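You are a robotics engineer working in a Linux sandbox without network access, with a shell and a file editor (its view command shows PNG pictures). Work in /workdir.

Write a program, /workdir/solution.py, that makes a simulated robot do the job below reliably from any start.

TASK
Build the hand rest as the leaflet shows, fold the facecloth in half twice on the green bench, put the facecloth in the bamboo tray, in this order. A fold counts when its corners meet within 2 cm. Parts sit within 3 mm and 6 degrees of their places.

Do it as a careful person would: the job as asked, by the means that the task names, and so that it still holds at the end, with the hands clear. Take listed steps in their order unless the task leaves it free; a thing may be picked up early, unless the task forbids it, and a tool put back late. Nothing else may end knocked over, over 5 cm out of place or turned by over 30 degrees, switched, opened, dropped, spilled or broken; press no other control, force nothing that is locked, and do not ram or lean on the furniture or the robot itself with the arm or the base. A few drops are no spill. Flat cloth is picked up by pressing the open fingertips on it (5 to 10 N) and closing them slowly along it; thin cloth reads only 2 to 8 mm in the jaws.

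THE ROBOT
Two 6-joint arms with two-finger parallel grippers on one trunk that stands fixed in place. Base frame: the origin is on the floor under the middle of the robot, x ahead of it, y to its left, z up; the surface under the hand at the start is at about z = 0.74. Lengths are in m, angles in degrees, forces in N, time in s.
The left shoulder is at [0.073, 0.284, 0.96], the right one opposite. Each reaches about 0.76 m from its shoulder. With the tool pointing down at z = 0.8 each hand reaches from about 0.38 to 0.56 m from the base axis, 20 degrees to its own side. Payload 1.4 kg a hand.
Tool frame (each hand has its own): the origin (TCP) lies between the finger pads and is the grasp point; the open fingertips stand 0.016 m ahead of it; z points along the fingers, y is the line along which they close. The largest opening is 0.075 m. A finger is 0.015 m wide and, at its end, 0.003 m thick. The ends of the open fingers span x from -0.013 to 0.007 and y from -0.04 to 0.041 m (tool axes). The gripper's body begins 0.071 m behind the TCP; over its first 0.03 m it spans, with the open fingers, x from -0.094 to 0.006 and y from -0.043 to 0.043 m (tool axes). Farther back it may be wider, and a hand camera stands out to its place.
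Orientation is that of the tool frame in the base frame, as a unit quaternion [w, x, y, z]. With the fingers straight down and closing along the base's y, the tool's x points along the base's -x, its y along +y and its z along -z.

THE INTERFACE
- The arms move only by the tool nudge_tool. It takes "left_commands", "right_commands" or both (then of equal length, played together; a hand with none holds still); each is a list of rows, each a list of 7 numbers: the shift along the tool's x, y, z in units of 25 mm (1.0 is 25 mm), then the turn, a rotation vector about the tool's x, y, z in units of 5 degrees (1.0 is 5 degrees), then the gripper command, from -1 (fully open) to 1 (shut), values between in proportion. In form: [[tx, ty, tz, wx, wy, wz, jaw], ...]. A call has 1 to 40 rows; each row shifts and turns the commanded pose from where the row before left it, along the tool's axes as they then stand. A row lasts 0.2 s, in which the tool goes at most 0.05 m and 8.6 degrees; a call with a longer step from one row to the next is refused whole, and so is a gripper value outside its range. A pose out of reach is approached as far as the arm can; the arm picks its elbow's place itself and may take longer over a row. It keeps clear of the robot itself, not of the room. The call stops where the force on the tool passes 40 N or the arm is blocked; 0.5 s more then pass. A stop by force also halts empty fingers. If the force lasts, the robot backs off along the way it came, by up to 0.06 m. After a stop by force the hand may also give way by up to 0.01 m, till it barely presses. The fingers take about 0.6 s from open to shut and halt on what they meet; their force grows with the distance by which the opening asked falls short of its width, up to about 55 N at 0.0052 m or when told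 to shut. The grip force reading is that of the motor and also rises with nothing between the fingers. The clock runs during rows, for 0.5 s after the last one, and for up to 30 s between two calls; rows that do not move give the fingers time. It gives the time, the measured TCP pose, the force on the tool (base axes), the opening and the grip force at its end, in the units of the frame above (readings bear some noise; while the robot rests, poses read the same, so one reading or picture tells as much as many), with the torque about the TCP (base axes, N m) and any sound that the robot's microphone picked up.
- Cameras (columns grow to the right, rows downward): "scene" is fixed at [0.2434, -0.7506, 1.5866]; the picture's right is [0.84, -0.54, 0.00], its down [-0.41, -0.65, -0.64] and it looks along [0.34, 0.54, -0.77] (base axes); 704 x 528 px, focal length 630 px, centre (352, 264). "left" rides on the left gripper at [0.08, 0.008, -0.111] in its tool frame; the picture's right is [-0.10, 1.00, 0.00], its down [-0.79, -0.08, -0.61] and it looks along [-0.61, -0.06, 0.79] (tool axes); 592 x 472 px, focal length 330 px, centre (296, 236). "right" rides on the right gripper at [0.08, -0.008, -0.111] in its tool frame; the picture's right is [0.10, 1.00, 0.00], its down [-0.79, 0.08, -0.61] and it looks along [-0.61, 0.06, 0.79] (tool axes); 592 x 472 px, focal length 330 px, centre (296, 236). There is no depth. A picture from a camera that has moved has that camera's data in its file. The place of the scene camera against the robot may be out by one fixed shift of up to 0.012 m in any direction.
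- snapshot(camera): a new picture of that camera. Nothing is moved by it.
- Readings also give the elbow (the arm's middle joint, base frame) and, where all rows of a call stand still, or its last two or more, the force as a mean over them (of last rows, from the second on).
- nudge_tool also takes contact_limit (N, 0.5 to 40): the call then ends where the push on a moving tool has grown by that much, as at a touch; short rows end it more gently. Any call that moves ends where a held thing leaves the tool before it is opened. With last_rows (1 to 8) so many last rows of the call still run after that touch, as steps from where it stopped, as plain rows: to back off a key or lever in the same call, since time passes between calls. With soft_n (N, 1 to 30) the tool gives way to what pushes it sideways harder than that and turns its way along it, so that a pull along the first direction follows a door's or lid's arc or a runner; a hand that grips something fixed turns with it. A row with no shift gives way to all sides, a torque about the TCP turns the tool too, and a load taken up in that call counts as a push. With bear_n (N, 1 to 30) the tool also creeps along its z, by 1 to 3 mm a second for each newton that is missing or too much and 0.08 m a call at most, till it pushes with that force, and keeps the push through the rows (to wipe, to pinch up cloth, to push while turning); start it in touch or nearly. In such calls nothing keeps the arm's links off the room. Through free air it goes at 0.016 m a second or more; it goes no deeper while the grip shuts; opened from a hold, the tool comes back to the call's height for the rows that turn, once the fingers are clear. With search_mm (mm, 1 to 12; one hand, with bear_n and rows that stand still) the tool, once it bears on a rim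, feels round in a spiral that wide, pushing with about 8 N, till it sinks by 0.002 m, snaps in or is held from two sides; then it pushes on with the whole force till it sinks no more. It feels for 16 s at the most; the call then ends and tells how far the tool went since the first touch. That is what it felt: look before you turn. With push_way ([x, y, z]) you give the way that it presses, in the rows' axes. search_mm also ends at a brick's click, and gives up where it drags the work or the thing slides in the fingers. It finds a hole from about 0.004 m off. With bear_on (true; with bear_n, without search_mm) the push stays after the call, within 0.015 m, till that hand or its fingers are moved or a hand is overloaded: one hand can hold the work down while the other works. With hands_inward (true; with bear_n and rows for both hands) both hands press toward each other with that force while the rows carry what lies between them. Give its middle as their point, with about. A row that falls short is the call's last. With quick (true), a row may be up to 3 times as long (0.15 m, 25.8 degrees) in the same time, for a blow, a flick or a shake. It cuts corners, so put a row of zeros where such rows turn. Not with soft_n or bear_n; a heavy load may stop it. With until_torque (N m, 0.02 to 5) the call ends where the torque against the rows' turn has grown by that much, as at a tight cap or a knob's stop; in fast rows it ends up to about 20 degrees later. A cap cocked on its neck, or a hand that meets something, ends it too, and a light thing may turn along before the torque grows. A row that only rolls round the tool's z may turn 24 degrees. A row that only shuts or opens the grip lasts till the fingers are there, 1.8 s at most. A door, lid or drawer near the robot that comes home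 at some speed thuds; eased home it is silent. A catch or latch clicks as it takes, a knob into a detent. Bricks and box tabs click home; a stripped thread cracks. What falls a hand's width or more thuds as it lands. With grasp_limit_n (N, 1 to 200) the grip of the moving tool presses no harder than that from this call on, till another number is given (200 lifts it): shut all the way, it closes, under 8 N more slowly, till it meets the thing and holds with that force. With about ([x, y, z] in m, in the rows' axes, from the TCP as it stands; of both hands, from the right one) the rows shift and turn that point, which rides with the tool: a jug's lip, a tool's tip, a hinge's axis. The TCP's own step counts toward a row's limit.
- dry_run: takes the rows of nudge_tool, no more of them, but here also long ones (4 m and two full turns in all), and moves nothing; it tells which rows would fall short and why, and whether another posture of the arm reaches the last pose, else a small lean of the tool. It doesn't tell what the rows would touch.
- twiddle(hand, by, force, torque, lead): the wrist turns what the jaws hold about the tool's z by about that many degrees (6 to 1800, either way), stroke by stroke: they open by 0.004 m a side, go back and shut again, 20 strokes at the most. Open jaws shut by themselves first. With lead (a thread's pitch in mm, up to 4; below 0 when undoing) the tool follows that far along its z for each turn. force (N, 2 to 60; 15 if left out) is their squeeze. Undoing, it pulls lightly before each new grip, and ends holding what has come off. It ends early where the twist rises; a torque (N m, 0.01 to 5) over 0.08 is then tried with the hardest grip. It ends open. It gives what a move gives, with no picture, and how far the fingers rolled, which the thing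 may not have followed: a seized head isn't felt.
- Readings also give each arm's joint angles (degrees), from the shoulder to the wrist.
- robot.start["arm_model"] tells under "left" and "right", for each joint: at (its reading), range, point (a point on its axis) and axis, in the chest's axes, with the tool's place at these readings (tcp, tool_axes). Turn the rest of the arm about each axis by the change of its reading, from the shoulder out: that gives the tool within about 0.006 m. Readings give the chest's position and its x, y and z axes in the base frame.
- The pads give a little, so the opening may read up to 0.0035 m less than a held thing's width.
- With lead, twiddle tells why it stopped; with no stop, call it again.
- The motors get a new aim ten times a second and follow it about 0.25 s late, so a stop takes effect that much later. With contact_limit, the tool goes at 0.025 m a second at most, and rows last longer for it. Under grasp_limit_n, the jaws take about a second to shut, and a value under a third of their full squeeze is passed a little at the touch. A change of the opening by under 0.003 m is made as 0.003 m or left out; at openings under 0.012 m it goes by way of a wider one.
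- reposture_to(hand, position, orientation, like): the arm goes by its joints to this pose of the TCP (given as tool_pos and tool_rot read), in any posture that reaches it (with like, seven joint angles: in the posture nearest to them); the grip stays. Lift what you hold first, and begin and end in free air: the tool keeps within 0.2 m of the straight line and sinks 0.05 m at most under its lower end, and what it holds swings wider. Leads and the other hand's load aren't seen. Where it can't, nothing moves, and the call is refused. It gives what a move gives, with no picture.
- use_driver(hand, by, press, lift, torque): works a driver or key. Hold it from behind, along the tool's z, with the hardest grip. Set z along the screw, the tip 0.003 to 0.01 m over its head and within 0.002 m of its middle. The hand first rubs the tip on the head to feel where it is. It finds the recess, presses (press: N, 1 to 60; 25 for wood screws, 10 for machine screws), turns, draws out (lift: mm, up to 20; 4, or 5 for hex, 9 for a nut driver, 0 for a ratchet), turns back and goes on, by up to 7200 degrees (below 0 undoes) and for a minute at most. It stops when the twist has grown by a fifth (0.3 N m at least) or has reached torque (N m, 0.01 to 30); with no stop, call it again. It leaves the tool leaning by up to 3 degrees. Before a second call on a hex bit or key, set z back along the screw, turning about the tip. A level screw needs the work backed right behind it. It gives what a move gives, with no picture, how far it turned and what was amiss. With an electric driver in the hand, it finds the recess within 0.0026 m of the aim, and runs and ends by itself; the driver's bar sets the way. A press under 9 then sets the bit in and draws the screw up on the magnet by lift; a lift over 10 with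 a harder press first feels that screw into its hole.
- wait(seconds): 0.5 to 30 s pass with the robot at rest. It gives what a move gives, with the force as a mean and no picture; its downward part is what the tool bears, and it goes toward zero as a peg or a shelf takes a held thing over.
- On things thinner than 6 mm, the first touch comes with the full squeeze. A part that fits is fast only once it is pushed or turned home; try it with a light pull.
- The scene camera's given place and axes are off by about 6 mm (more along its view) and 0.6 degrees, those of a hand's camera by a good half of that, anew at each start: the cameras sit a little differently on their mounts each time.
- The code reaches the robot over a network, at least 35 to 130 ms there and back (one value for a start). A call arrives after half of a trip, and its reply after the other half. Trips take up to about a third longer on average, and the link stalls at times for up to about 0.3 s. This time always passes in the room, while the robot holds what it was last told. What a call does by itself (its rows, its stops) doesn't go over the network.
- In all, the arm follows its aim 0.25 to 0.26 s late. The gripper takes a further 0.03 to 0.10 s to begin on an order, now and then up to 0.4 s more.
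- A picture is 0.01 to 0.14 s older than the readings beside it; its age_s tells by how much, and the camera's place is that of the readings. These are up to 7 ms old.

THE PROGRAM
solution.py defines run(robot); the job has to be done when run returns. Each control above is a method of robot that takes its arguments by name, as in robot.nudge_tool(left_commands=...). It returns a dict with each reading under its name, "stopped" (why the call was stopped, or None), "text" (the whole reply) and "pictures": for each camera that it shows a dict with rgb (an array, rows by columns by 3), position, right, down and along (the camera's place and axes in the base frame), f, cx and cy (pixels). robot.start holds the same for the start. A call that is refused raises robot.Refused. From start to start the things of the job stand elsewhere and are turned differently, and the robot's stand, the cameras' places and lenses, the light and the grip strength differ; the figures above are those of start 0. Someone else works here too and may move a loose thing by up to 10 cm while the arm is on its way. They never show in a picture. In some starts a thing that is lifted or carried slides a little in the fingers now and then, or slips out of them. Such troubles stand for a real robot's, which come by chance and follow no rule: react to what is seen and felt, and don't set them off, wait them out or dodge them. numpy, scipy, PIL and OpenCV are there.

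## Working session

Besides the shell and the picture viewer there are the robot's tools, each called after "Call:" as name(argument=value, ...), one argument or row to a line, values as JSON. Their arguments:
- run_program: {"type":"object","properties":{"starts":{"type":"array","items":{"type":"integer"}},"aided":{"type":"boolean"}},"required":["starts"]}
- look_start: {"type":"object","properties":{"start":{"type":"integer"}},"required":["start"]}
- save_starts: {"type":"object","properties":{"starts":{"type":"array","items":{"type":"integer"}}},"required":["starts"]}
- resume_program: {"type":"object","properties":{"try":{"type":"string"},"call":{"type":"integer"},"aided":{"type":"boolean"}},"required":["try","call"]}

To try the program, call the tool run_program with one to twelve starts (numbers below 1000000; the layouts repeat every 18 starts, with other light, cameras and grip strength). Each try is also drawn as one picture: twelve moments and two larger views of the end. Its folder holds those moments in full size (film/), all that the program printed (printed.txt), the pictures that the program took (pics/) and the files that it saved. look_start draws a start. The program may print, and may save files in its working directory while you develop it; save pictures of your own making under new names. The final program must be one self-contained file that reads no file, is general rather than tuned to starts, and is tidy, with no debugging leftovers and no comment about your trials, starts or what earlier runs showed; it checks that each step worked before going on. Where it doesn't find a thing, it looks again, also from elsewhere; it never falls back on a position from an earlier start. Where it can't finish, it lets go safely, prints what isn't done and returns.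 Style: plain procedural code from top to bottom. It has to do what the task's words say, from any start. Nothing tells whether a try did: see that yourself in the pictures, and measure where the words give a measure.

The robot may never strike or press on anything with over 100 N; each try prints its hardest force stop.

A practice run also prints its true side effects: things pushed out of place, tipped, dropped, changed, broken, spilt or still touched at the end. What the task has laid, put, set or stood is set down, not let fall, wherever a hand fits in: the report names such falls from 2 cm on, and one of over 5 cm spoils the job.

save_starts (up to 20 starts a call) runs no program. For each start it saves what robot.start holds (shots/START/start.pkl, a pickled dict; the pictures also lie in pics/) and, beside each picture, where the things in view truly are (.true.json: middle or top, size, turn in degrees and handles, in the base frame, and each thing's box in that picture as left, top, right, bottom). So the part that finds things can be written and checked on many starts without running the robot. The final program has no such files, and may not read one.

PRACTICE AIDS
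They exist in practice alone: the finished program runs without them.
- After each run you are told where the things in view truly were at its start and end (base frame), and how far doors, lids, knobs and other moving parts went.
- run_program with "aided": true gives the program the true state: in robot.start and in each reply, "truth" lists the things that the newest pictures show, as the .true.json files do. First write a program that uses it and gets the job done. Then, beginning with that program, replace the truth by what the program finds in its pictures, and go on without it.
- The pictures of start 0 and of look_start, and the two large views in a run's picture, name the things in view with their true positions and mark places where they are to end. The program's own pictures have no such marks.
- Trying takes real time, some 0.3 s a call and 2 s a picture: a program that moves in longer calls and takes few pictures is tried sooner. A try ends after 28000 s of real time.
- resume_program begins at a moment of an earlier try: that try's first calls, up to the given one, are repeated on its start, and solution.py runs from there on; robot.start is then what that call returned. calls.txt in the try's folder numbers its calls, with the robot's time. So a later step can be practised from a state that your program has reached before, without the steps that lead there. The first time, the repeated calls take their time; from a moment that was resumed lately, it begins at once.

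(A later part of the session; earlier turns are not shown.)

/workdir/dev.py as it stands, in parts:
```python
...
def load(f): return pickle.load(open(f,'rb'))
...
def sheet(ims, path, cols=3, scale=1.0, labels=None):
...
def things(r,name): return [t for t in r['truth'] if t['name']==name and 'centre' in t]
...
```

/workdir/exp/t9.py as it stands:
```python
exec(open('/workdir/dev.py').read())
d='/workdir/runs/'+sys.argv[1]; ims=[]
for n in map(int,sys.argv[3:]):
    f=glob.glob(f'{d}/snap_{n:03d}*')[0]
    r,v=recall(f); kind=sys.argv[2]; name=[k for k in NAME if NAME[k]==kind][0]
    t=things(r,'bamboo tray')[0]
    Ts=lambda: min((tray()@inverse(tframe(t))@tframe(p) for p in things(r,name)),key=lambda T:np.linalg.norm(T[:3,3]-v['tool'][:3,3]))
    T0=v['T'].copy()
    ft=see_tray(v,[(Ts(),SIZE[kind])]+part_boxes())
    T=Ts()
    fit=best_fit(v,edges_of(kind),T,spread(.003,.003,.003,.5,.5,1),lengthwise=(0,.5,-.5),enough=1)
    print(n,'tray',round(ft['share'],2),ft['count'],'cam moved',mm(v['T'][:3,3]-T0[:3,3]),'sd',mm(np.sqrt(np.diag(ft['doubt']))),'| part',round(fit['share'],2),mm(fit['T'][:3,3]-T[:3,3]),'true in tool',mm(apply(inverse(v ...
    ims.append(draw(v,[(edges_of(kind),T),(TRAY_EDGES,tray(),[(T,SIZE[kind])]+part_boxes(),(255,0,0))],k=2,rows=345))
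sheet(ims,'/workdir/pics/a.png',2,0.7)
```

Call:
run_program(
  starts=[18,19,22,23,24,25,27,28,29,33,17,30],
  aided=true,
)

```text
start 18: the program ran to its end; ended at 192 s after 133 calls; force stops 0; side effects: none; picture: runs/011_start18/film.png
truly, at the start (base frame, m): walnut bridge middle [0.446, -0.419, 0.756], turned 155.0 degrees; brass leg middle [0.553, -0.315, 0.782], turned -26.0 degrees; brass leg middle [0.472, -0.275, 0.782], turned -26.0 degrees; wrist cushion middle [0.531, -0.375, 0.759], turned 152.0 degrees; wrist cushion middle [0.429, -0.325, 0.759], turned 156.0 degrees; facecloth middle [0.479, 0.192, 0.755], its own corners [[0.428, 0.248, 0.743], [0.363, 0.136, 0.752], [0.596, 0.139, 0.743], [0.561, 0.337, 0.746]], 48% lying open; green bench top [0.577, -0.053, 0.74], turned -90.0 degrees; bamboo tray top [0.471, -0.369, 0.747], turned 154.0 degrees; bamboo tray middle [0.457, -0.397, 0.751], turned 154.0 degrees
truly, at the end (base frame, m): walnut bridge middle [0.408, -0.496, 0.816], turned 154.0 degrees; brass leg middle [0.472, -0.527, 0.782], turned 15.0 degrees; wrist cushion middle [0.362, -0.475, 0.832], turned 154.0 degrees; wrist cushion middle [0.453, -0.519, 0.832], turned 154.0 degrees; facecloth middle [0.479, 0.192, 0.755], its own corners [[0.428, 0.248, 0.743], [0.363, 0.136, 0.752], [0.596, 0.139, 0.743], [0.561, 0.337, 0.746]], 48% lying open; green bench top [0.577, -0.053, 0.74], turned -90.0 degrees; bamboo tray top [0.471, -0.369, 0.747], turned 154.0 degrees; bamboo tray middle [0.457, -0.397, 0.751], turned 154.0 degrees; hand rest leaflet middle [0.779, -0.225, 0.873], turned -81.0 degrees
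[[([70.4, 111.1, 31.0], -77, 0), ([-70.5, 110.3, 31.0], 41, 0)], [([0.6, 110.5, 65.0], 0, 0)], [([51.2, 111.8, 81.0], 0, 0), ([-49.9, 111.4, 81.0], 0, 0)]] 192.3

start 19: the program ran to its end; ended at 197 s after 128 calls; force stops 0; side effects: none; picture: runs/011_start19/film.png
truly, at the start (base frame, m): walnut bridge middle [0.42, -0.159, 0.756], turned 22.0 degrees; brass leg middle [0.424, -0.308, 0.782], turned -159.0 degrees; brass leg middle [0.508, -0.276, 0.782], turned -159.0 degrees; wrist cushion middle [0.394, -0.251, 0.759], turned 19.0 degrees; wrist cushion middle [0.501, -0.21, 0.759], turned 23.0 degrees; facecloth middle [0.492, 0.267, 0.756], its own corners [[0.464, 0.291, 0.743], [0.378, 0.243, 0.75], [0.595, 0.233, 0.743], [0.546, 0.401, 0.745]], 43% lying open; green bench top [0.527, 0.047, 0.74], turned -90.0 degrees; bamboo tray top [0.44, -0.211, 0.747], turned 21.0 degrees; bamboo tray middle [0.429, -0.182, 0.751], turned 21.0 degrees
truly, at the end (base frame, m): walnut bridge middle [0.389, -0.079, 0.816], turned 21.0 degrees; brass leg middle [0.324, -0.103, 0.782], turned 124.0 degrees; brass leg middle [0.454, -0.053, 0.782], turned 174.0 degrees; wrist cushion middle [0.341, -0.098, 0.832], turned 21.0 degrees; wrist cushion middle [0.436, -0.06, 0.832], turned 21.0 degrees; facecloth middle [0.492, 0.267, 0.756], its own corners [[0.464, 0.291, 0.743], [0.378, 0.243, 0.75], [0.595, 0.233, 0.743], [0.546, 0.401, 0.745]], 43% lying open; green bench top [0.527, 0.047, 0.74], turned -90.0 degrees; bamboo tray top [0.44, -0.211, 0.747], turned 21.0 degrees; bamboo tray middle [0.429, -0.182, 0.751], turned 21.0 degrees; hand rest leaflet middle [0.754, -0.126, 0.873], turned -86.0 degrees
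[[([-69.7, 111.4, 31.0], -77, 0), ([69.6, 111.5, 31.0], -27, 0)], [([-0.4, 110.5, 65.0], 0, 0)], [([-52.1, 110.0, 81.0], 0, 0), ([50.3, 111.4, 81.0], 0, 0)]] 196.6

start 22: the program ran to its end; ended at 169 s after 117 calls; force stops 0; side effects: none; picture: runs/011_start22/film.png
truly, at the start (base frame, m): walnut bridge middle [0.353, -0.201, 0.756], turned 8.0 degrees; brass leg middle [0.321, -0.347, 0.782], turned -173.0 degrees; brass leg middle [0.41, -0.337, 0.782], turned -173.0 degrees; wrist cushion middle [0.306, -0.285, 0.759], turned 5.0 degrees; wrist cushion middle [0.419, -0.271, 0.759], turned 9.0 degrees; facecloth middle [0.444, 0.223, 0.755], its own corners [[0.404, 0.282, 0.743], [0.324, 0.183, 0.752], [0.549, 0.159, 0.743], [0.55, 0.353, 0.746]], 48% lying open; green bench top [0.527, 0.047, 0.74], turned -90.0 degrees; bamboo tray top [0.36, -0.257, 0.747], turned 7.0 degrees; bamboo tray middle [0.356, -0.226, 0.751], turned 7.0 degrees
truly, at the end (base frame, m): walnut bridge middle [0.342, -0.116, 0.816], turned 7.0 degrees; brass leg middle [0.273, -0.125, 0.782], turned -128.0 degrees; brass leg middle [0.412, -0.108, 0.782], turned 112.0 degrees; wrist cushion middle [0.291, -0.122, 0.832], turned 7.0 degrees; wrist cushion middle [0.393, -0.109, 0.832], turned 7.0 degrees; facecloth middle [0.444, 0.223, 0.755], its own corners [[0.404, 0.282, 0.743], [0.324, 0.183, 0.752], [0.549, 0.159, 0.743], [0.55, 0.353, 0.746]], 48% lying open; green bench top [0.527, 0.047, 0.74], turned -90.0 degrees; bamboo tray top [0.36, -0.257, 0.747], turned 7.0 degrees; bamboo tray middle [0.356, -0.227, 0.751], turned 7.0 degrees; hand rest leaflet middle [0.729, -0.116, 0.873], turned -84.0 degrees
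[[([-70.0, 111.4, 31.0], 45, 0), ([70.1, 111.3, 31.0], -75, 0)], [([-0.4, 111.9, 65.0], 0, 0)], [([-51.7, 112.1, 81.0], 0, 0), ([51.1, 112.6, 81.0], 0, 0)]] 169.1

start 23: the program ran to its end; ended at 170 s after 108 calls; force stops 0; side effects: none; picture: runs/011_start23/film.png
truly, at the start (base frame, m): walnut bridge middle [0.429, -0.225, 0.756], turned -25.0 degrees; brass leg middle [0.322, -0.329, 0.782], turned 154.0 degrees; brass leg middle [0.403, -0.369, 0.782], turned 154.0 degrees; wrist cushion middle [0.344, -0.269, 0.759], turned -28.0 degrees; wrist cushion middle [0.446, -0.319, 0.759], turned -24.0 degrees; facecloth middle [0.455, 0.301, 0.755], its own corners [[0.412, 0.362, 0.743], [0.335, 0.263, 0.753], [0.56, 0.239, 0.743], [0.562, 0.43, 0.746]], 49% lying open; green bench top [0.577, 0.097, 0.74], turned -90.0 degrees; bamboo tray top [0.404, -0.275, 0.747], turned -26.0 degrees; bamboo tray middle [0.417, -0.247, 0.751], turned -26.0 degrees
truly, at the end (base frame, m): walnut bridge middle [0.466, -0.147, 0.816], turned -26.0 degrees; brass leg middle [0.403, -0.116, 0.782], turned -177.0 degrees; brass leg middle [0.529, -0.178, 0.782], turned 155.0 degrees; wrist cushion middle [0.419, -0.125, 0.832], turned -26.0 degrees; wrist cushion middle [0.511, -0.169, 0.832], turned -26.0 degrees; facecloth middle [0.455, 0.301, 0.755], its own corners [[0.412, 0.362, 0.743], [0.335, 0.263, 0.753], [0.56, 0.239, 0.743], [0.562, 0.43, 0.746]], 49% lying open; green bench top [0.577, 0.097, 0.74], turned -90.0 degrees; bamboo tray top [0.404, -0.275, 0.747], turned -26.0 degrees; bamboo tray middle [0.417, -0.247, 0.751], turned -26.0 degrees; hand rest leaflet middle [0.749, -0.038, 0.873], turned -90.0 degrees
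[[([-70.0, 111.6, 31.0], 29, 0), ([70.4, 111.1, 31.0], 1, 0)], [([0.2, 111.4, 65.0], 0, 0)], [([-51.7, 110.5, 81.0], 0, 0), ([50.3, 111.3, 81.0], 0, 0)]] 169.4

start 24: the program ran to its end; ended at 216 s after 125 calls; force stops 0; side effects: none; picture: runs/011_start24/film.png
truly, at the start (base frame, m): walnut bridge middle [0.391, -0.43, 0.756], turned 73.0 degrees; brass leg middle [0.51, -0.521, 0.782], turned -108.0 degrees; brass leg middle [0.537, -0.435, 0.782], turned -108.0 degrees; wrist cushion middle [0.447, -0.508, 0.759], turned 70.0 degrees; wrist cushion middle [0.481, -0.399, 0.759], turned 74.0 degrees; facecloth middle [0.457, 0.2, 0.755], its own corners [[0.395, 0.234, 0.743], [0.362, 0.113, 0.755], [0.58, 0.188, 0.743], [0.479, 0.362, 0.746]], 48% lying open; green bench top [0.527, -0.053, 0.74], turned -90.0 degrees; bamboo tray top [0.444, -0.447, 0.747], turned 72.0 degrees; bamboo tray middle [0.415, -0.438, 0.751], turned 72.0 degrees
truly, at the end (base frame, m): walnut bridge middle [0.309, -0.403, 0.816], turned -108.0 degrees; brass leg middle [0.33, -0.337, 0.782], turned 132.0 degrees; brass leg middle [0.287, -0.47, 0.782], turned -64.0 degrees; wrist cushion middle [0.293, -0.451, 0.832], turned -108.0 degrees; wrist cushion middle [0.325, -0.354, 0.832], turned 72.0 degrees; facecloth middle [0.457, 0.2, 0.755], its own corners [[0.395, 0.234, 0.743], [0.362, 0.113, 0.755], [0.58, 0.188, 0.743], [0.479, 0.362, 0.746]], 48% lying open; green bench top [0.527, -0.053, 0.74], turned -90.0 degrees; bamboo tray top [0.444, -0.447, 0.747], turned 72.0 degrees; bamboo tray middle [0.415, -0.438, 0.751], turned 72.0 degrees
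[[([69.8, 112.1, 31.0], 60, 0), ([-70.0, 111.8, 31.0], 44, 0)], [([0.5, 111.6, 65.0], 0, 0)], [([-50.1, 112.0, 81.0], 0, 0), ([52.1, 111.6, 81.0], 0, 0)]] 216.0

start 25: the program ran to its end; ended at 166 s after 110 calls; force stops 0; side effects: none; picture: runs/011_start25/film.png
truly, at the start (base frame, m): walnut bridge middle [0.403, -0.263, 0.756], turned -132.0 degrees; brass leg middle [0.334, -0.13, 0.782], turned 47.0 degrees; brass leg middle [0.273, -0.196, 0.782], turned 47.0 degrees; wrist cushion middle [0.386, -0.169, 0.759], turned -135.0 degrees; wrist cushion middle [0.308, -0.252, 0.759], turned -131.0 degrees; facecloth middle [0.491, 0.147, 0.755], its own corners [[0.393, 0.202, 0.743], [0.39, 0.068, 0.754], [0.618, 0.127, 0.743], [0.521, 0.304, 0.745]], 50% lying open; green bench top [0.528, -0.053, 0.74], turned -90.0 degrees; bamboo tray top [0.362, -0.225, 0.747], turned -133.0 degrees; bamboo tray middle [0.384, -0.246, 0.751], turned -133.0 degrees
truly, at the end (base frame, m): walnut bridge middle [0.465, -0.323, 0.816], turned -133.0 degrees; brass leg middle [0.417, -0.373, 0.782], turned 78.0 degrees; brass leg middle [0.513, -0.271, 0.782], turned 49.0 degrees; wrist cushion middle [0.43, -0.36, 0.832], turned -133.0 degrees; wrist cushion middle [0.5, -0.286, 0.832], turned -134.0 degrees; facecloth middle [0.491, 0.147, 0.755], its own corners [[0.393, 0.202, 0.743], [0.39, 0.068, 0.754], [0.618, 0.127, 0.743], [0.521, 0.304, 0.745]], 50% lying open; green bench top [0.528, -0.053, 0.74], turned -90.0 degrees; bamboo tray top [0.362, -0.225, 0.747], turned -133.0 degrees; bamboo tray middle [0.384, -0.246, 0.751], turned -133.0 degrees; hand rest leaflet middle [0.725, -0.24, 0.873], turned -88.0 degrees
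[[([70.4, 110.7, 31.0], 31, 0), ([-69.7, 111.4, 31.0], 2, 0)], [([1.1, 111.8, 65.0], 0, 0)], [([52.0, 111.4, 81.0], 0, 0), ([-49.9, 112.1, 81.0], -1, 0)]] 165.9

start 27: the program ran to its end; ended at 167 s after 109 calls; force stops 0; side effects: none; picture: runs/011_start27/film.png
truly, at the start (base frame, m): walnut bridge middle [0.426, -0.334, 0.756], turned -162.0 degrees; brass leg middle [0.431, -0.185, 0.782], turned 17.0 degrees; brass leg middle [0.345, -0.212, 0.782], turned 17.0 degrees; wrist cushion middle [0.457, -0.244, 0.759], turned -165.0 degrees; wrist cushion middle [0.348, -0.278, 0.759], turned -161.0 degrees; facecloth middle [0.443, 0.22, 0.755], its own corners [[0.371, 0.255, 0.743], [0.347, 0.139, 0.753], [0.578, 0.213, 0.743], [0.466, 0.386, 0.745]], 47% lying open; green bench top [0.528, -0.003, 0.74], turned -90.0 degrees; bamboo tray top [0.409, -0.281, 0.747], turned -163.0 degrees; bamboo tray middle [0.418, -0.31, 0.751], turned -163.0 degrees; hand rest leaflet middle [0.736, -0.192, 0.873], turned -89.0 degrees
truly, at the end (base frame, m): walnut bridge middle [0.451, -0.417, 0.816], turned -163.0 degrees; brass leg middle [0.385, -0.438, 0.782], turned 155.0 degrees; brass leg middle [0.518, -0.396, 0.782], turned 33.0 degrees; wrist cushion middle [0.403, -0.433, 0.832], turned -163.0 degrees; wrist cushion middle [0.5, -0.403, 0.832], turned -163.0 degrees; facecloth middle [0.443, 0.22, 0.755], its own corners [[0.371, 0.255, 0.743], [0.347, 0.139, 0.753], [0.578, 0.213, 0.743], [0.466, 0.386, 0.745]], 47% lying open; green bench top [0.528, -0.003, 0.74], turned -90.0 degrees; bamboo tray top [0.409, -0.281, 0.747], turned -163.0 degrees; bamboo tray middle [0.418, -0.31, 0.751], turned -163.0 degrees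; hand rest leaflet middle [0.736, -0.192, 0.873], turned -89.0 degrees
[[([69.0, 112.8, 31.0], -42, 0), ([-70.5, 111.5, 31.0], 16, 0)], [([-0.3, 112.0, 65.0], 0, 0)], [([50.3, 113.2, 81.0], 0, 0), ([-51.2, 112.9, 81.0], 0, 0)]] 166.9

start 28: the program crashed; ended at 251 s after 143 calls; force stops 0; side effects: none; picture: runs/011_start28/film.png
truly, at the start (base frame, m): walnut bridge middle [0.435, -0.245, 0.756], turned 166.0 degrees; brass leg middle [0.521, -0.122, 0.782], turned -15.0 degrees; brass leg middle [0.434, -0.098, 0.782], turned -15.0 degrees; wrist cushion middle [0.511, -0.186, 0.759], turned 163.0 degrees; wrist cushion middle [0.401, -0.156, 0.759], turned 167.0 degrees; facecloth middle [0.57, 0.23, 0.756], its own corners [[0.535, 0.302, 0.743], [0.443, 0.211, 0.754], [0.668, 0.152, 0.743], [0.678, 0.354, 0.745]], 48% lying open; green bench top [0.627, -0.003, 0.74], turned -90.0 degrees; bamboo tray top [0.45, -0.191, 0.747], turned 165.0 degrees; bamboo tray middle [0.442, -0.221, 0.751], turned 165.0 degrees
truly, at the end (base frame, m): walnut bridge middle [0.435, -0.245, 0.756], turned 166.0 degrees; brass leg middle [0.521, -0.122, 0.782], turned -15.0 degrees; brass leg middle [0.48, -0.347, 0.782], turned 45.0 degrees; wrist cushion middle [0.511, -0.186, 0.759], turned 163.0 degrees; wrist cushion middle [0.4, -0.156, 0.759], turned 167.0 degrees; facecloth middle [0.57, 0.23, 0.756], its own corners [[0.535, 0.302, 0.743], [0.443, 0.211, 0.754], [0.668, 0.152, 0.743], [0.678, 0.354, 0.745]], 48% lying open; green bench top [0.627, -0.003, 0.74], turned -90.0 degrees; bamboo tray top [0.45, -0.191, 0.747], turned 165.0 degrees; bamboo tray middle [0.442, -0.221, 0.751], turned 165.0 degrees
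Traceback (most recent call last):
  File "solution.py", line 1316, in run
    build_hand_rest(hand)
    ~~~~~~~~~~~~~~~^^^^^^
  File "solution.py", line 1235, in build_hand_rest
    raise Unfinished("the hand rest is not complete")
<run_path>.Unfinished: the hand rest is not complete

start 29: the program ran to its end; ended at 174 s after 106 calls; force stops 0; side effects: none; picture: runs/011_start29/film.png
truly, at the start (base frame, m): walnut bridge middle [0.304, -0.243, 0.756], turned 69.0 degrees; brass leg middle [0.417, -0.342, 0.782], turned -112.0 degrees; brass leg middle [0.45, -0.258, 0.782], turned -112.0 degrees; wrist cushion middle [0.355, -0.325, 0.759], turned 66.0 degrees; wrist cushion middle [0.397, -0.219, 0.759], turned 70.0 degrees; facecloth middle [0.372, 0.307, 0.755], its own corners [[0.302, 0.332, 0.743], [0.298, 0.205, 0.752], [0.494, 0.32, 0.743], [0.371, 0.47, 0.746]], 48% lying open; green bench top [0.477, 0.147, 0.74], turned -90.0 degrees; bamboo tray top [0.356, -0.264, 0.747], turned 68.0 degrees; bamboo tray middle [0.327, -0.253, 0.751], turned 68.0 degrees; hand rest leaflet middle [0.689, 0.003, 0.873], turned -95.0 degrees
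truly, at the end (base frame, m): walnut bridge middle [0.224, -0.213, 0.816], turned 68.0 degrees; brass leg middle [0.198, -0.277, 0.782], turned -48.0 degrees; brass leg middle [0.25, -0.147, 0.782], turned -112.0 degrees; wrist cushion middle [0.205, -0.26, 0.832], turned 68.0 degrees; wrist cushion middle [0.242, -0.166, 0.832], turned 68.0 degrees; facecloth middle [0.372, 0.307, 0.755], its own corners [[0.302, 0.332, 0.743], [0.298, 0.205, 0.752], [0.494, 0.32, 0.743], [0.371, 0.47, 0.746]], 48% lying open; green bench top [0.477, 0.147, 0.74], turned -90.0 degrees; bamboo tray top [0.356, -0.264, 0.747], turned 68.0 degrees; bamboo tray middle [0.327, -0.253, 0.751], turned 68.0 degrees
[[([-70.6, 110.6, 31.0], 64, 0), ([69.4, 111.1, 31.0], 0, 0)], [([-1.5, 110.5, 65.0], 0, 0)], [([-52.2, 110.5, 81.0], 0, 0), ([48.8, 111.4, 81.0], 0, 0)]] 173.7

start 33: the program ran to its end; ended at 193 s after 124 calls; force stops 0; side effects: none; picture: runs/011_start33/film.png
truly, at the start (base frame, m): walnut bridge middle [0.342, -0.323, 0.756], turned -151.0 degrees; brass leg middle [0.321, -0.174, 0.782], turned 28.0 degrees; brass leg middle [0.241, -0.216, 0.782], turned 28.0 degrees; wrist cushion middle [0.357, -0.228, 0.759], turned -154.0 degrees; wrist cushion middle [0.256, -0.281, 0.759], turned -150.0 degrees; facecloth middle [0.472, 0.189, 0.756], its own corners [[0.416, 0.235, 0.743], [0.364, 0.121, 0.757], [0.588, 0.155, 0.743], [0.527, 0.345, 0.746]], 46% lying open; green bench top [0.477, -0.003, 0.74], turned -90.0 degrees; bamboo tray top [0.316, -0.273, 0.747], turned -152.0 degrees; bamboo tray middle [0.33, -0.3, 0.751], turned -152.0 degrees; hand rest leaflet middle [0.669, -0.084, 0.873], turned -91.0 degrees
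truly, at the end (base frame, m): walnut bridge middle [0.381, -0.399, 0.816], turned -152.0 degrees; brass leg middle [0.444, -0.367, 0.782], turned 89.0 degrees; brass leg middle [0.32, -0.432, 0.782], turned -25.0 degrees; wrist cushion middle [0.426, -0.376, 0.832], turned -152.0 degrees; wrist cushion middle [0.336, -0.423, 0.832], turned -152.0 degrees; facecloth middle [0.472, 0.189, 0.755], its own corners [[0.416, 0.235, 0.743], [0.363, 0.121, 0.757], [0.591, 0.153, 0.743], [0.527, 0.345, 0.746]], 47% lying open; green bench top [0.477, -0.003, 0.74], turned -90.0 degrees; bamboo tray top [0.316, -0.273, 0.747], turned -152.0 degrees; bamboo tray middle [0.33, -0.3, 0.751], turned -152.0 degrees
[[([-69.2, 112.7, 31.0], 61, 0), ([70.8, 111.9, 31.0], -53, 0)], [([1.4, 111.4, 65.0], 0, 0)], [([-49.1, 112.2, 81.0], 0, 0), ([52.4, 111.4, 81.0], 0, 0)]] 192.7

start 17: the program ran to its end; ended at 234 s after 147 calls; force stops 0; side effects: none; picture: runs/011_start17/film.png
truly, at the start (base frame, m): walnut bridge middle [0.53, 0.116, 0.756], turned -45.0 degrees; brass leg middle [0.394, 0.054, 0.782], turned 134.0 degrees; brass leg middle [0.457, -0.011, 0.782], turned 134.0 degrees; wrist cushion middle [0.435, 0.103, 0.759], turned -48.0 degrees; wrist cushion middle [0.515, 0.022, 0.759], turned -44.0 degrees; facecloth middle [0.235, 0.62, 0.755], its own corners [[0.165, 0.575, 0.743], [0.246, 0.496, 0.753], [0.314, 0.724, 0.743], [0.114, 0.746, 0.745]], 50% lying open; green bench top [0.375, 0.512, 0.74], turned -45.0 degrees; bamboo tray top [0.49, 0.077, 0.747], turned -46.0 degrees; hand rest leaflet middle [0.592, 0.516, 0.873], turned -63.0 degrees; bamboo tray middle [0.512, 0.098, 0.751], turned -46.0 degrees
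truly, at the end (base frame, m): walnut bridge middle [0.593, 0.176, 0.816], turned -46.0 degrees; brass leg middle [0.544, 0.226, 0.782], turned 38.0 degrees; brass leg middle [0.641, 0.126, 0.782], turned 155.0 degrees; wrist cushion middle [0.558, 0.213, 0.832], turned -46.0 degrees; wrist cushion middle [0.628, 0.139, 0.832], turned -46.0 degrees; facecloth middle [0.235, 0.62, 0.755], its own corners [[0.165, 0.575, 0.743], [0.246, 0.496, 0.753], [0.314, 0.724, 0.743], [0.114, 0.746, 0.745]], 50% lying open; green bench top [0.375, 0.512, 0.74], turned -45.0 degrees; bamboo tray top [0.49, 0.077, 0.747], turned -46.0 degrees; bamboo tray middle [0.512, 0.099, 0.751], turned -46.0 degrees; hand rest leaflet middle [0.592, 0.516, 0.873], turned -63.0 degrees
[[([-69.1, 111.2, 31.0], 84, 0), ([70.2, 111.6, 31.0], 21, 0)], [([0.9, 111.8, 65.0], 0, 0)], [([-50.1, 112.3, 81.0], 0, 0), ([51.8, 111.2, 81.0], 0, 0)]] 233.9

start 30: the program ran to its end; ended at 219 s after 136 calls; force stops 0; side effects: none; picture: runs/011_start30/film.png
truly, at the start (base frame, m): walnut bridge middle [0.535, -0.262, 0.756], turned 1.0 degrees; brass leg middle [0.486, -0.403, 0.782], turned -180.0 degrees; brass leg middle [0.576, -0.403, 0.782], turned -180.0 degrees; wrist cushion middle [0.478, -0.339, 0.759], turned -2.0 degrees; wrist cushion middle [0.592, -0.339, 0.759], turned 2.0 degrees; facecloth middle [0.592, 0.169, 0.756], its own corners [[0.55, 0.234, 0.743], [0.471, 0.131, 0.751], [0.702, 0.104, 0.743], [0.695, 0.296, 0.746]], 48% lying open; green bench top [0.627, -0.003, 0.74], turned -90.0 degrees; bamboo tray top [0.535, -0.318, 0.747], turned 0.0 degrees; bamboo tray middle [0.535, -0.287, 0.751], turned 0.0 degrees
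truly, at the end (base frame, m): walnut bridge middle [0.533, -0.176, 0.816], turned 1.0 degrees; brass leg middle [0.464, -0.177, 0.782], turned 85.0 degrees; brass leg middle [0.604, -0.175, 0.782], turned 111.0 degrees; wrist cushion middle [0.482, -0.177, 0.832], turned 1.0 degrees; wrist cushion middle [0.584, -0.176, 0.832], turned 1.0 degrees; facecloth middle [0.592, 0.169, 0.756], its own corners [[0.55, 0.234, 0.743], [0.471, 0.131, 0.751], [0.702, 0.104, 0.743], [0.695, 0.296, 0.746]], 48% lying open; green bench top [0.627, -0.003, 0.74], turned -90.0 degrees; bamboo tray top [0.535, -0.318, 0.747], turned 0.0 degrees; bamboo tray middle [0.535, -0.287, 0.751], turned 0.0 degrees; hand rest leaflet middle [0.867, -0.154, 0.873], turned -89.0 degrees
[[([-71.0, 110.0, 31.0], 85, 0), ([69.0, 112.0, 31.0], -69, 180)], [([-2.0, 111.0, 65.0], 1, 0)], [([-53.0, 110.0, 81.0], 1, 0), ([49.0, 111.0, 81.0], 1, 0)]] 218.6
```

```bash
cd /workdir && cut -c1-220 runs/011_start28/log.txt | grep -v "tray 0\.[89]\|eased\|loose" | sed -n '10,60p'; grep -h "cut short\|SLID" runs/011_*/log.txt | cut -c1-260
```

```text
[  44.2]   over [-0.  -0.9 18.8  0.   0.1 -0.2]
[  46.6] pressed    r p=[ 0.4738 -0.3531  0.7945] err=[-0.2  0.6 17.2] rot=[-0.3  0.2  0.1] F=[3.2, 0.7, 8.2] open=0.0228 ff=50.7 stop=None
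[  46.6]   high -1.2 [ 0.2 -0.4 -1.2  0.3 -0.  -0.2]
[  53.4]   sits 0 0.88 72 0.98 [-1.  -1.  -1.1 -0.5  0.6 -0.1] off 0.5 [([-50.7, -116.1, 31.0], 0, 0), ([-69.3, 111.9, 31.0], 60, 0)]
[  53.4] ===== 1 leg right 14 [ -49.6 -116.8   30.7] lean 5.0
[  56.5]   part 0.92 103 0.95 [ 1.5  5.6 -0.1  0.1 -0.  -0.3] err [ 1.2 -6.5 -0.4]
[  60.8]   tray 0.62 101
[  65.9] ===== 1 leg right 13 [ -49.9 -115.8   30.6] lean 5.0
[  71.5]   part 0.94 103 0.95 [ 1.9  6.8 -0.1  0.1  0.  -0.1] err [ 1.2 -6.8 -0.5]
[  74.6]   tray 0.63 100
[  79.9] ===== 1 leg right 13 [ -50.  -116.    30.6] lean 5.0
[  86.2]   part 0.94 103 0.95 [ 1.2  6.7 -0.1  0.1  0.  -0.2] err [ 1.2 -6.7 -0.4]
[  89.2]   tray 0.68 101
[  94.7] ===== 1 leg right 13 [ -49.7 -116.3   30.7] lean 5.0
[ 100.6]   part 0.92 103 0.95 [ 1.8  6.4 -0.1  0.1  0.  -0.1] err [ 1.3 -6.9 -0.4]
[ 104.8]   tray 0.67 101
[ 109.8] ===== 1 leg right 13 [ -49.7 -116.    30.6] lean 5.0
[ 115.7]   part 0.94 103 0.94 [ 1.9  6.7 -0.1  0.1  0.   0.1] err [ 1.2 -6.9 -0.4]
[ 118.8]   tray 0.68 100
[ 124.0] ===== 1 leg right 13 [ -49.8 -116.    30.6] lean 5.0
[ 129.9]   part 0.92 103 0.95 [ 1.9  6.6 -0.   0.1  0.   0.1] err [ 1.2 -6.8 -0.4]
[ 132.9]   tray 0.69 101
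[ 138.2] ===== 1 leg right 13 [ -49.8 -116.1   30.6] lean 5.0
[ 144.3]   part 0.93 103 0.95 [ 2.   6.7 -0.1  0.1  0.1 -0.1] err [ 1.2 -7.  -0.5]
[ 149.8]   tray 0.65 102
[ 155.1] ===== 1 leg right 13 [ -49.8 -116.1   30.6] lean 5.0
[ 161.1]   part 0.92 103 0.95 [ 1.9  6.7 -0.1  0.1  0.  -0. ] err [ 1.2 -7.  -0.5]
[ 164.3]   tray 0.66 101
[ 169.6] ===== 1 leg right 13 [ -49.6 -116.    30.7] lean 5.0
[ 175.6]   part 0.93 103 0.96 [ 2.1  6.7 -0.1  0.1  0.   0.2] err [ 1.2 -6.9 -0.4]
[ 178.7]   tray 0.64 101
[ 184.1] ===== 1 leg right 13 [ -49.7 -115.9   30.6] lean 5.0
[ 190.1]   part 0.92 103 0.96 [ 2.   6.8 -0.1  0.1  0.   0.1] err [ 1.3 -6.9 -0.4]
[ 193.1]   tray 0.67 101
[ 198.4] ===== 1 leg right 13 [ -49.8 -115.9   30.6] lean 5.0
[ 204.3]   part 0.93 103 0.96 [ 1.9  6.8 -0.1  0.1  0.  -0. ] err [ 1.2 -6.9 -0.4]
[ 211.3]   tray 0.61 99
[ 216.5] ===== 1 leg right 13 [ -49.9 -115.8   30.6] lean 5.0
[ 222.4]   part 0.93 103 0.95 [ 2.   7.  -0.1  0.1  0.   0.1] err [ 1.2 -7.  -0.5]
[ 228.9]   tray 0.68 102
[ 234.0] ===== 1 leg right 13 [ -50.  -116.    30.6] lean 5.0
[ 240.4]   part 0.94 103 0.95 [ 1.7  6.8 -0.   0.  -0.1  0.2] err [ 1.4 -6.9 -0.4]
[ 245.9]   tray 0.67 101
[  36.6]   hand [(0.54, 50, 1.29, [0.7, -0.3, 0.4]), (0.91, 70, 1.9, [3.7, 15.6, -0.1])] SLID err [-0.9 -0.3  2.9]
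[  93.7]   cut short: stopped in row 5 (right hand): it sank and bears again, or is held from two sides; the commanded pose is now the measured one 
[ 134.5]   hand [(0.63, 60, 1.33, [0.3, 0.0, 0.2]), (0.93, 59, 1.64, [-0.8, -2.4, -0.1])] SLID err [ 0.3 -1.6 -0.4]
[  70.5]   hand [(0.32, 59, 1.22, [-0.6, -1.2, 0.2]), (0.72, 67, 1.54, [-7.8, 19.6, -0.3])] SLID err [ 15.1  -3.1 -16.2]
[ 110.4]   hand [(0.55, 42, 1.54, [-0.9, 0.3, -0.3]), (0.81, 46, 1.8, [-7.5, 8.9, -3.0])] SLID err [ 3.  -3.6 -9.5]
[ 140.6]   cut short: None  reach, approached as far as the arm can: row 9 (row 9: the arm would meet the robot's body; short by 0.009 m and 1.0 degrees)
[ 141.4]   cut short: None d out of reach, approached as far as the arm can: row 1 (row 1: the arm would meet the robot's body; short by 0.01 m and 1.0 degrees)
[ 142.2]   cut short: None d out of reach, approached as far as the arm can: row 1 (row 1: the arm would meet the robot's body; short by 0.01 m and 1.0 degrees)
```

```bash
cd /workdir && ls runs/011_start28 | grep snap | sed -n 1,14p; python3 exp/t9.py 011_start28 leg 8 9; grep -l "cut short: None" runs/011_*/log.txt; grep -n -B3 -A8 SLID runs/011_start{24,33,17,30,19,18}/log.txt | cut -c14-230 | grep -v "tray 0.[89]"
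```

```text
snap_001_right_locate_tray.pkl
snap_002_right_tray_view.pkl
snap_003_right_tray_view.pkl
snap_004_right_tray_view.pkl
snap_005_right_tray_view.pkl
snap_006_right_tray_view.pkl
snap_007_right_tray_view.pkl
snap_008_right_tray_view.pkl
snap_009_right_tray_view.pkl
snap_010_right_tray_view.pkl
snap_011_right_tray_view.pkl
snap_012_right_tray_view.pkl
snap_013_right_tray_view.pkl
snap_014_right_tray_view.pkl
8 tray 0.86 129 cam moved [ 0.3  1.4 -1.7] sd [0.5 0.3 0.8 0.3 0.3 0.2] | part 0.94 [ 0.6  6.6 -0.4] true in tool [ 5.6 -2.  62.4] fit in tool [-0.9 -0.8 63.3]
9 tray 0.61 99 cam moved [0. 0. 0.] sd [0.6 0.5 1.  0.3 0.3 0.2] | part 0.96 [ 0.5  3.4 -0.7] true in tool [ 5.1 -0.7 14.2] fit in tool [ 1.7 -0.3 15.2]
runs/011_start33/log.txt
t17/log.txt-8-[  29.0]   part 0.97 104 1.0 [ 0.  -0.1  0.1  0.1  0.1 -0.2] err [ 0.9  0.5 -0.5]
t17/log.txt-9-[  30.9] closed     l p=[0.377  0.0475 0.7969] err=[ 0.7 -0.1  2.1] rot=[ 0.2 -0.1 -0.2] F=[-1.3, 1.0, -0.3] open=0.0228 ff=58.3 stop=None
t17/log.txt:11:[  36.6]   hand [(0.54, 50, 1.29, [0.7, -0.3, 0.4]), (0.91, 70, 1.9, [3.7, 15.6, -0.1])] SLID err [-0.9 -0.3  2.9]
t17/log.txt-13-[  38.3]   hand [(0.84, 70, 1.84, [-0.2, 0.2, 0.1]), (0.88, 70, 1.87, [-1.5, 2.3, 1.4])]  err [-0.6 -0.8  2.8]
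t17/log.txt-15-[  39.9]   hand [(0.83, 70, 1.82, [-0.5, 0.3, -0.2]), (0.86, 71, 1.86, [-1.8, 3.8, 3.8])]  err [-0.4 -1.4  2.4]
t17/log.txt-16-[  43.9]   over [-0.5  0.3 18.4 -0.1  0.3  0.2]
t17/log.txt-17-[  46.3] pressed    l p=[0.5292 0.2111 0.8145] err=[-1.  -0.8 19.5] rot=[-0.1 -0.2 -0.3] F=[0.5, -0.8, 7.0] open=0.0224 ff=58.9 stop=None
t17/log.txt-18-[  46.3]   high 0.9 [-0.6 -0.2  0.9  0.2  0.3  0.2]
t17/log.txt-19-[  47.2] eased      l p=[0.5283 0.2111 0.8176] err=[0. 0. 0.] rot=[0. 0. 0.] F=[-0.6, -0.1, -0.6] open=0.0224 ff=58.4 stop=stopped in row 1 (left hand): the force on the tool changed by as much as was a

t30/log.txt-29-[  68.8]   hand [(0.34, 58, 1.15, [-0.9, -1.0, 0.1]), (0.7, 66, 1.46, [-8.2, 20.2, -0.5])]  err [ 1.2  2.3 -1.2]
t30/log.txt:31:[  70.5]   hand [(0.32, 59, 1.22, [-0.6, -1.2, 0.2]), (0.72, 67, 1.54, [-7.8, 19.6, -0.3])] SLID err [ 15.1  -3.1 -16.2]
t30/log.txt-33-[  72.4]   hand [(0.69, 67, 1.52, [-0.3, 0.4, 0.0]), (0.75, 71, 1.59, [-2.8, 5.7, 3.1])]  err [ 15.1  -2.7 -16.9]
t30/log.txt-34-[  75.3]   over [-0.1 -0.1 19.3  0.1 -0.1 -0.1]
t30/log.txt-35-[  77.8] pressed    r p=[ 0.5802 -0.1488  0.8112] err=[-0.  -1.8  6.3] rot=[ 0.5 -0.3 -0. ] F=[1.4, 1.1, 5.3] open=0.0226 ff=50.0 stop=None
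t30/log.txt-36-[  77.8]   high -2.2 [ 2.5  2.7 -2.2  0.8 -0.9 -0.1]
t30/log.txt-37-[  79.0] eased      r p=[ 0.5799 -0.1489  0.8115] err=[0. 0. 0.] rot=[0. 0. 0.] F=[1.4, -0.1, 0.8] open=0.0226 ff=49.5 stop=stopped in row 2 (right hand): the force on the tool changed by as much as was
t30/log.txt-39-[  87.1]   sits 0 0.94 73 1.0 [ 0.6 -0.2 -0.4  0.7  0.7  0. ] off 1.1 [([-71.0, 110.0, 31.0], 85, 0), ([94.0, 95.0, 23.0], 70, 90)]

t30/log.txt-49-[ 100.5]   part 0.86 103 0.54 [-0.2  0.1  1.8  0.   0.1 -0. ] err [-0.5 -0.8 -0.6]
t30/log.txt-50-[ 103.2] closed     r p=[ 0.5937 -0.1573  0.7772] err=[1.3 0.5 2.9] rot=[ 0.  -0.2  0. ] F=[1.1, -0.4, 1.1] open=0.0226 ff=50.2 stop=None
t30/log.txt:52:[ 110.4]   hand [(0.55, 42, 1.54, [-0.9, 0.3, -0.3]), (0.81, 46, 1.8, [-7.5, 8.9, -3.0])] SLID err [ 3.  -3.6 -9.5]
t30/log.txt-54-[ 112.4]   hand [(0.85, 46, 1.8, [-0.1, -0.2, -0.2]), (0.88, 46, 1.81, [-2.4, 1.4, -4.0])]  err [ 1.9 -4.3 -9.1]
t30/log.txt-56-[ 114.0]   hand [(0.83, 45, 1.77, [-0.0, -0.1, -0.1]), (0.78, 45, 1.7, [-2.5, 1.1, -4.4])]  err [ 1.9 -4.6 -9.1]
t30/log.txt-57-[ 115.7]   over [ 0.2  0.1 17.9  0.  -0.  -0.1]
t30/log.txt-58-[ 118.1] pressed    r p=[ 0.5915 -0.1477  0.811 ] err=[-0.1  0.2  7.8] rot=[-0.2  0.4 -0.1] F=[-4.6, -1.9, 3.0] open=0.0226 ff=50.3 stop=None
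t30/log.txt-59-[ 118.1]   high -8.0 [ 1.4 -0.1 -8.  -0.1 -1.3 -0.4]
t30/log.txt-60-[ 118.9] eased      r p=[ 0.592  -0.149   0.8121] err=[0. 0. 0.] rot=[0. 0. 0.] F=[2.8, 3.0, -1.1] open=0.0226 ff=49.9 stop=stopped in row 1 (right hand): the force on the tool changed by as much as was

t19/log.txt-76-[ 132.4]   high 2.3 [ 4.5  0.9  2.2 -0.1 -1.   0.1]
t19/log.txt-77-[ 133.3] eased      r p=[ 0.3488 -0.0966  0.8464] err=[0. 0. 0.] rot=[0. 0. 0.] F=[-0.8, -0.3, -0.4] open=0.0329 ff=53.5 stop=stopped in row 2 (right hand): the force on the tool changed by as much as w
t19/log.txt:79:[ 134.5]   hand [(0.63, 60, 1.33, [0.3, 0.0, 0.2]), (0.93, 59, 1.64, [-0.8, -2.4, -0.1])] SLID err [ 0.3 -1.6 -0.4]
t19/log.txt-80-[ 134.5]   bridge 0.91 104 [ 0.2 -0.8 -0.3 -0.  -0.3 -0.3] err [ 0.6 -0.8 -0.3]
t19/log.txt-82-[ 136.0]   hand [(0.95, 59, 1.62, [0.1, -0.1, 0.0]), (0.96, 60, 1.62, [0.1, -0.2, 0.1])]  err [ 1.5 -1.4 -0.5]
t19/log.txt-83-[ 136.0]   bridge 0.89 117 [ 0.4 -1.1 -0.3 -0.1 -0.3 -0.3] err [ 0.8 -1.1 -0.3]
t19/log.txt-85-[ 137.4]   hand [(0.95, 59, 1.62, [0.1, -0.1, 0.1]), (0.95, 60, 1.62, [0.1, -0.2, 0.2])]  err [ 1.8 -1.5 -1.1]
t19/log.txt-86-[ 137.4]   bridge 0.87 102 [ 0.7 -1.3 -0.4 -0.1 -0.4 -0.3] err [ 1.2 -1.3 -0.4]
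t19/log.txt-87-[ 143.7]   over [-0.6 -0.2  7.7 -0.1  0.1 -0.1]
```

View /workdir/pics/a.png

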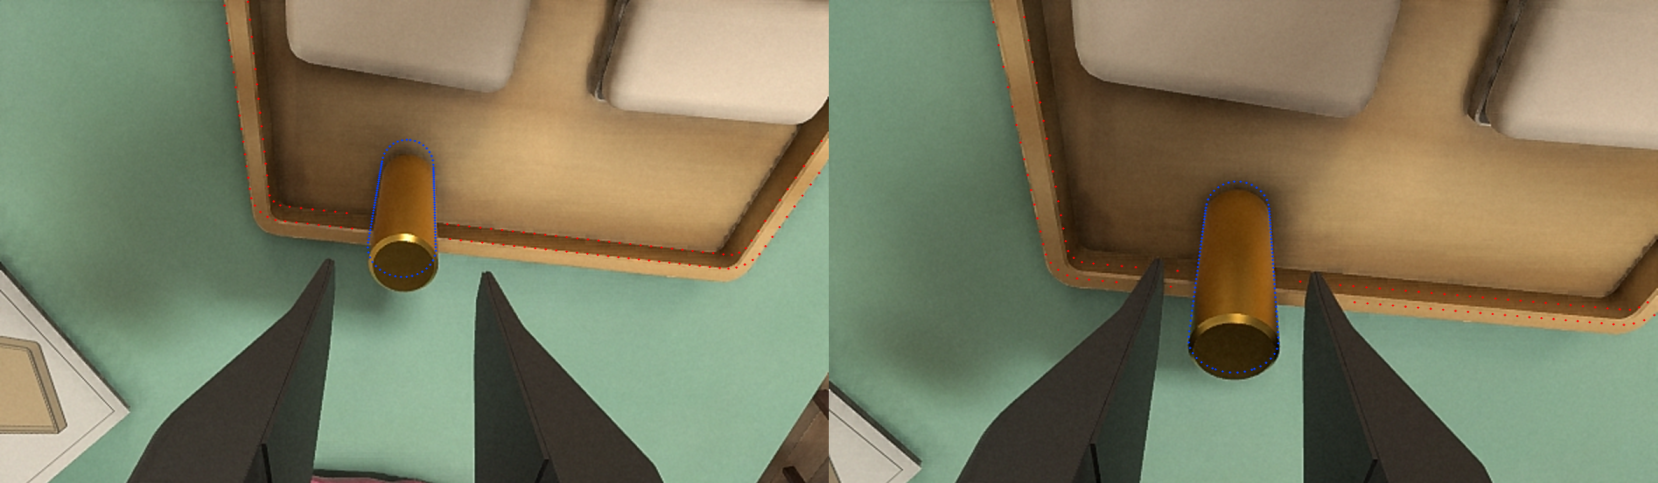

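```bash
cd /workdir && cat > exp/t15.py <<'E'
exec(open('/workdir/dev.py').read())
d='/workdir/runs/'+sys.argv[1]; ims=[]
for f in sorted(glob.glob(d+'/snap_*')):
    r=load(f)
    for t in map(float,sys.argv[2:]):
        if abs(r['now']['t']-t)<0.3:
            ims.append(r['pic']['rgb'][:380]); print(f,[(p['centre'],p['yaw'],p['tilt']) for p in things(r,'brass leg')], r['now'][r['cam']+'_tool_pos'])
sheet(ims,'/workdir/pics/a.png',2,1.3)
E
python3 exp/t15.py 011_start30 68.8 70.5 110.4 114; sed -n 20,30p runs/011_start30/log.txt | cut -c1-200; sed -n 39,52p runs/011_start30/log.txt | cut -c1-200;  sed -n 60,70p runs/011_start30/log.txt | cut -c1-200
```

```text
/workdir/runs/011_start30/snap_010_right_tray_view.pkl [([0.464, -0.177, 0.782], 85.0, 0), ([0.604, -0.187, 0.815], 151.0, 1)] [0.594, -0.1831, 0.8364]
/workdir/runs/011_start30/snap_011_right_tray_view.pkl [([0.464, -0.177, 0.782], 85.0, 0), ([0.602, -0.179, 0.803], 151.0, 1)] [0.5919, -0.1758, 0.8254]
/workdir/runs/011_start30/snap_018_right_tray_view.pkl [([0.464, -0.177, 0.782], 85.0, 0), ([0.595, -0.178, 0.804], 111.0, 179)] [0.5951, -0.1668, 0.8431]
/workdir/runs/011_start30/snap_020_right_tray_view.pkl [([0.464, -0.177, 0.782], 85.0, 0), ([0.603, -0.172, 0.815], 111.0, 176)] [0.6009, -0.1588, 0.8532]
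[  55.3]   tray 0.93 203
[  55.3]   sits 0 0.94 73 1.0 [ 0.4 -0.6 -0.2  0.5  0.8 -0. ] off 1.1 [([-71.0, 110.0, 31.0], 85, 0), ([41.0, -116.0, 31.0], 0, 0)]
[  55.3] ===== 1 leg right 33 [  40.7 -115.6   30.7] lean 25.0
[  58.6]   tray 0.96 145
[  58.6]   part 0.94 104 1.0 [-0.7  0.4 -0.1  0.1  0.1 -0.1] err [-1.   0.8 -0.4]
[  62.0]   tray 0.81 107
[  62.0]   part 0.99 103 0.99 [ 0.   0.1 -0.6  0.  -0.  -0.1] err [-0.9  1.  -1.1]
[  64.1] closed     r p=[ 0.5748 -0.3873  0.7961] err=[ 0.4 -0.1  2. ] rot=[ 0.6  0.1 -0.1] F=[-1.3, 0.4, 0.7] open=0.023 ff=50.3 stop=None
[  68.8]   tray 0.96 132
[  68.8]   hand [(0.34, 58, 1.15, [-0.9, -1.0, 0.1]), (0.7, 66, 1.46, [-8.2, 20.2, -0.5])]  err [ 1.2  2.3 -1.2]
[  70.5]   tray 0.96 122
[  87.1]   sits 0 0.94 73 1.0 [ 0.6 -0.2 -0.4  0.7  0.7  0. ] off 1.1 [([-71.0, 110.0, 31.0], 85, 0), ([94.0, 95.0, 23.0], 70, 90)]
[  87.1]   sits 1 0.49 52 0.41 [ 1.6 -8.9 -4.4  0.8 -1.5 -0. ] off 9.5 [([-71.0, 110.0, 31.0], 85, 0), ([94.0, 95.0, 23.0], 70, 90)]
[  90.3]   tray 0.93 217
[  90.3]   sits 1 0.38 68 0.21 [-6.9 -1.1 -5.3 -2.5 -2.3  0. ] off 8.2 [([-71.0, 110.0, 31.0], 85, 0), ([94.0, 95.0, 23.0], 70, 90)]
[  92.3]   tray 0.92 305
[  92.3]   loose [('l', [94.2, 95.1, 22.4], 0.0), ('b', [0.1, 25.1, 5.5], 1.0), ('c', [-55.5, -52.2, 7.1], 1.0), ('c', [57.3, -52.0, 7.7], 1.0)]
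[  92.3] ===== 1 leg right 142 [94.2 95.1 22.4] lean 50.0
[  96.9]   tray 0.92 93
[  96.9]   part 0.93 103 0.97 [ 0.2  0.9 -1.5 -1.7 -0.1 -0. ] err [ 1.3 -1.3 -0.8]
[ 100.5]   tray 0.94 85
[ 100.5]   part 0.86 103 0.54 [-0.2  0.1  1.8  0.   0.1 -0. ] err [-0.5 -0.8 -0.6]
[ 103.2] closed     r p=[ 0.5937 -0.1573  0.7772] err=[1.3 0.5 2.9] rot=[ 0.  -0.2  0. ] F=[1.1, -0.4, 1.1] open=0.0226 ff=50.2 stop=None
[ 110.4]   tray 0.96 162
[ 110.4]   hand [(0.55, 42, 1.54, [-0.9, 0.3, -0.3]), (0.81, 46, 1.8, [-7.5, 8.9, -3.0])] SLID err [ 3.  -3.6 -9.5]
[ 118.9] eased      r p=[ 0.592  -0.149   0.8121] err=[0. 0. 0.] rot=[0. 0. 0.] F=[2.8, 3.0, -1.1] open=0.0226 ff=49.9 stop=stopped in row 1 (right hand): the force on the tool changed by as much as w
[ 126.7]   tray 0.95 165
[ 126.7]   sits 0 0.94 73 1.0 [ 0.6 -0.4 -0.5  0.7  0.4 -0. ] off 1.0 [([-71.0, 110.0, 31.0], 85, 0), ([69.0, 111.0, 31.0], -69, 180)]
[ 126.7]   sits 1 0.97 59 1.0 [ 1.5 -0.3 -1.1  1.   0.4  0. ] off 1.8 [([-71.0, 110.0, 31.0], 85, 0), ([69.0, 111.0, 31.0], -69, 180)]
[ 129.8]   tray 0.96 209
[ 129.8]   sits 1 0.94 74 1.0 [ 1.3  0.  -1.7  0.4 -0.3 -0.2] off 0.5 [([-71.0, 110.0, 31.0], 85, 0), ([69.0, 111.0, 31.0], -69, 180)]
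[ 129.8] ===== 2 bridge right 27 [ 0.1 25.1  5.5] lean 10.0
[ 131.9]   tray 0.96 148
[ 131.9]   part 0.79 249 1.0 [-0.4 -0.5 -0.1 -0.  -0.2 -0.3] err [-0.3 -0.3  0.4]
[ 135.4]   tray 0.9 86
[ 135.4]   part 0.76 265 0.98 [-0.5  0.1 -0.  -0.  -0.1  0.1] err [-0.7 -0.2  0.4]
```

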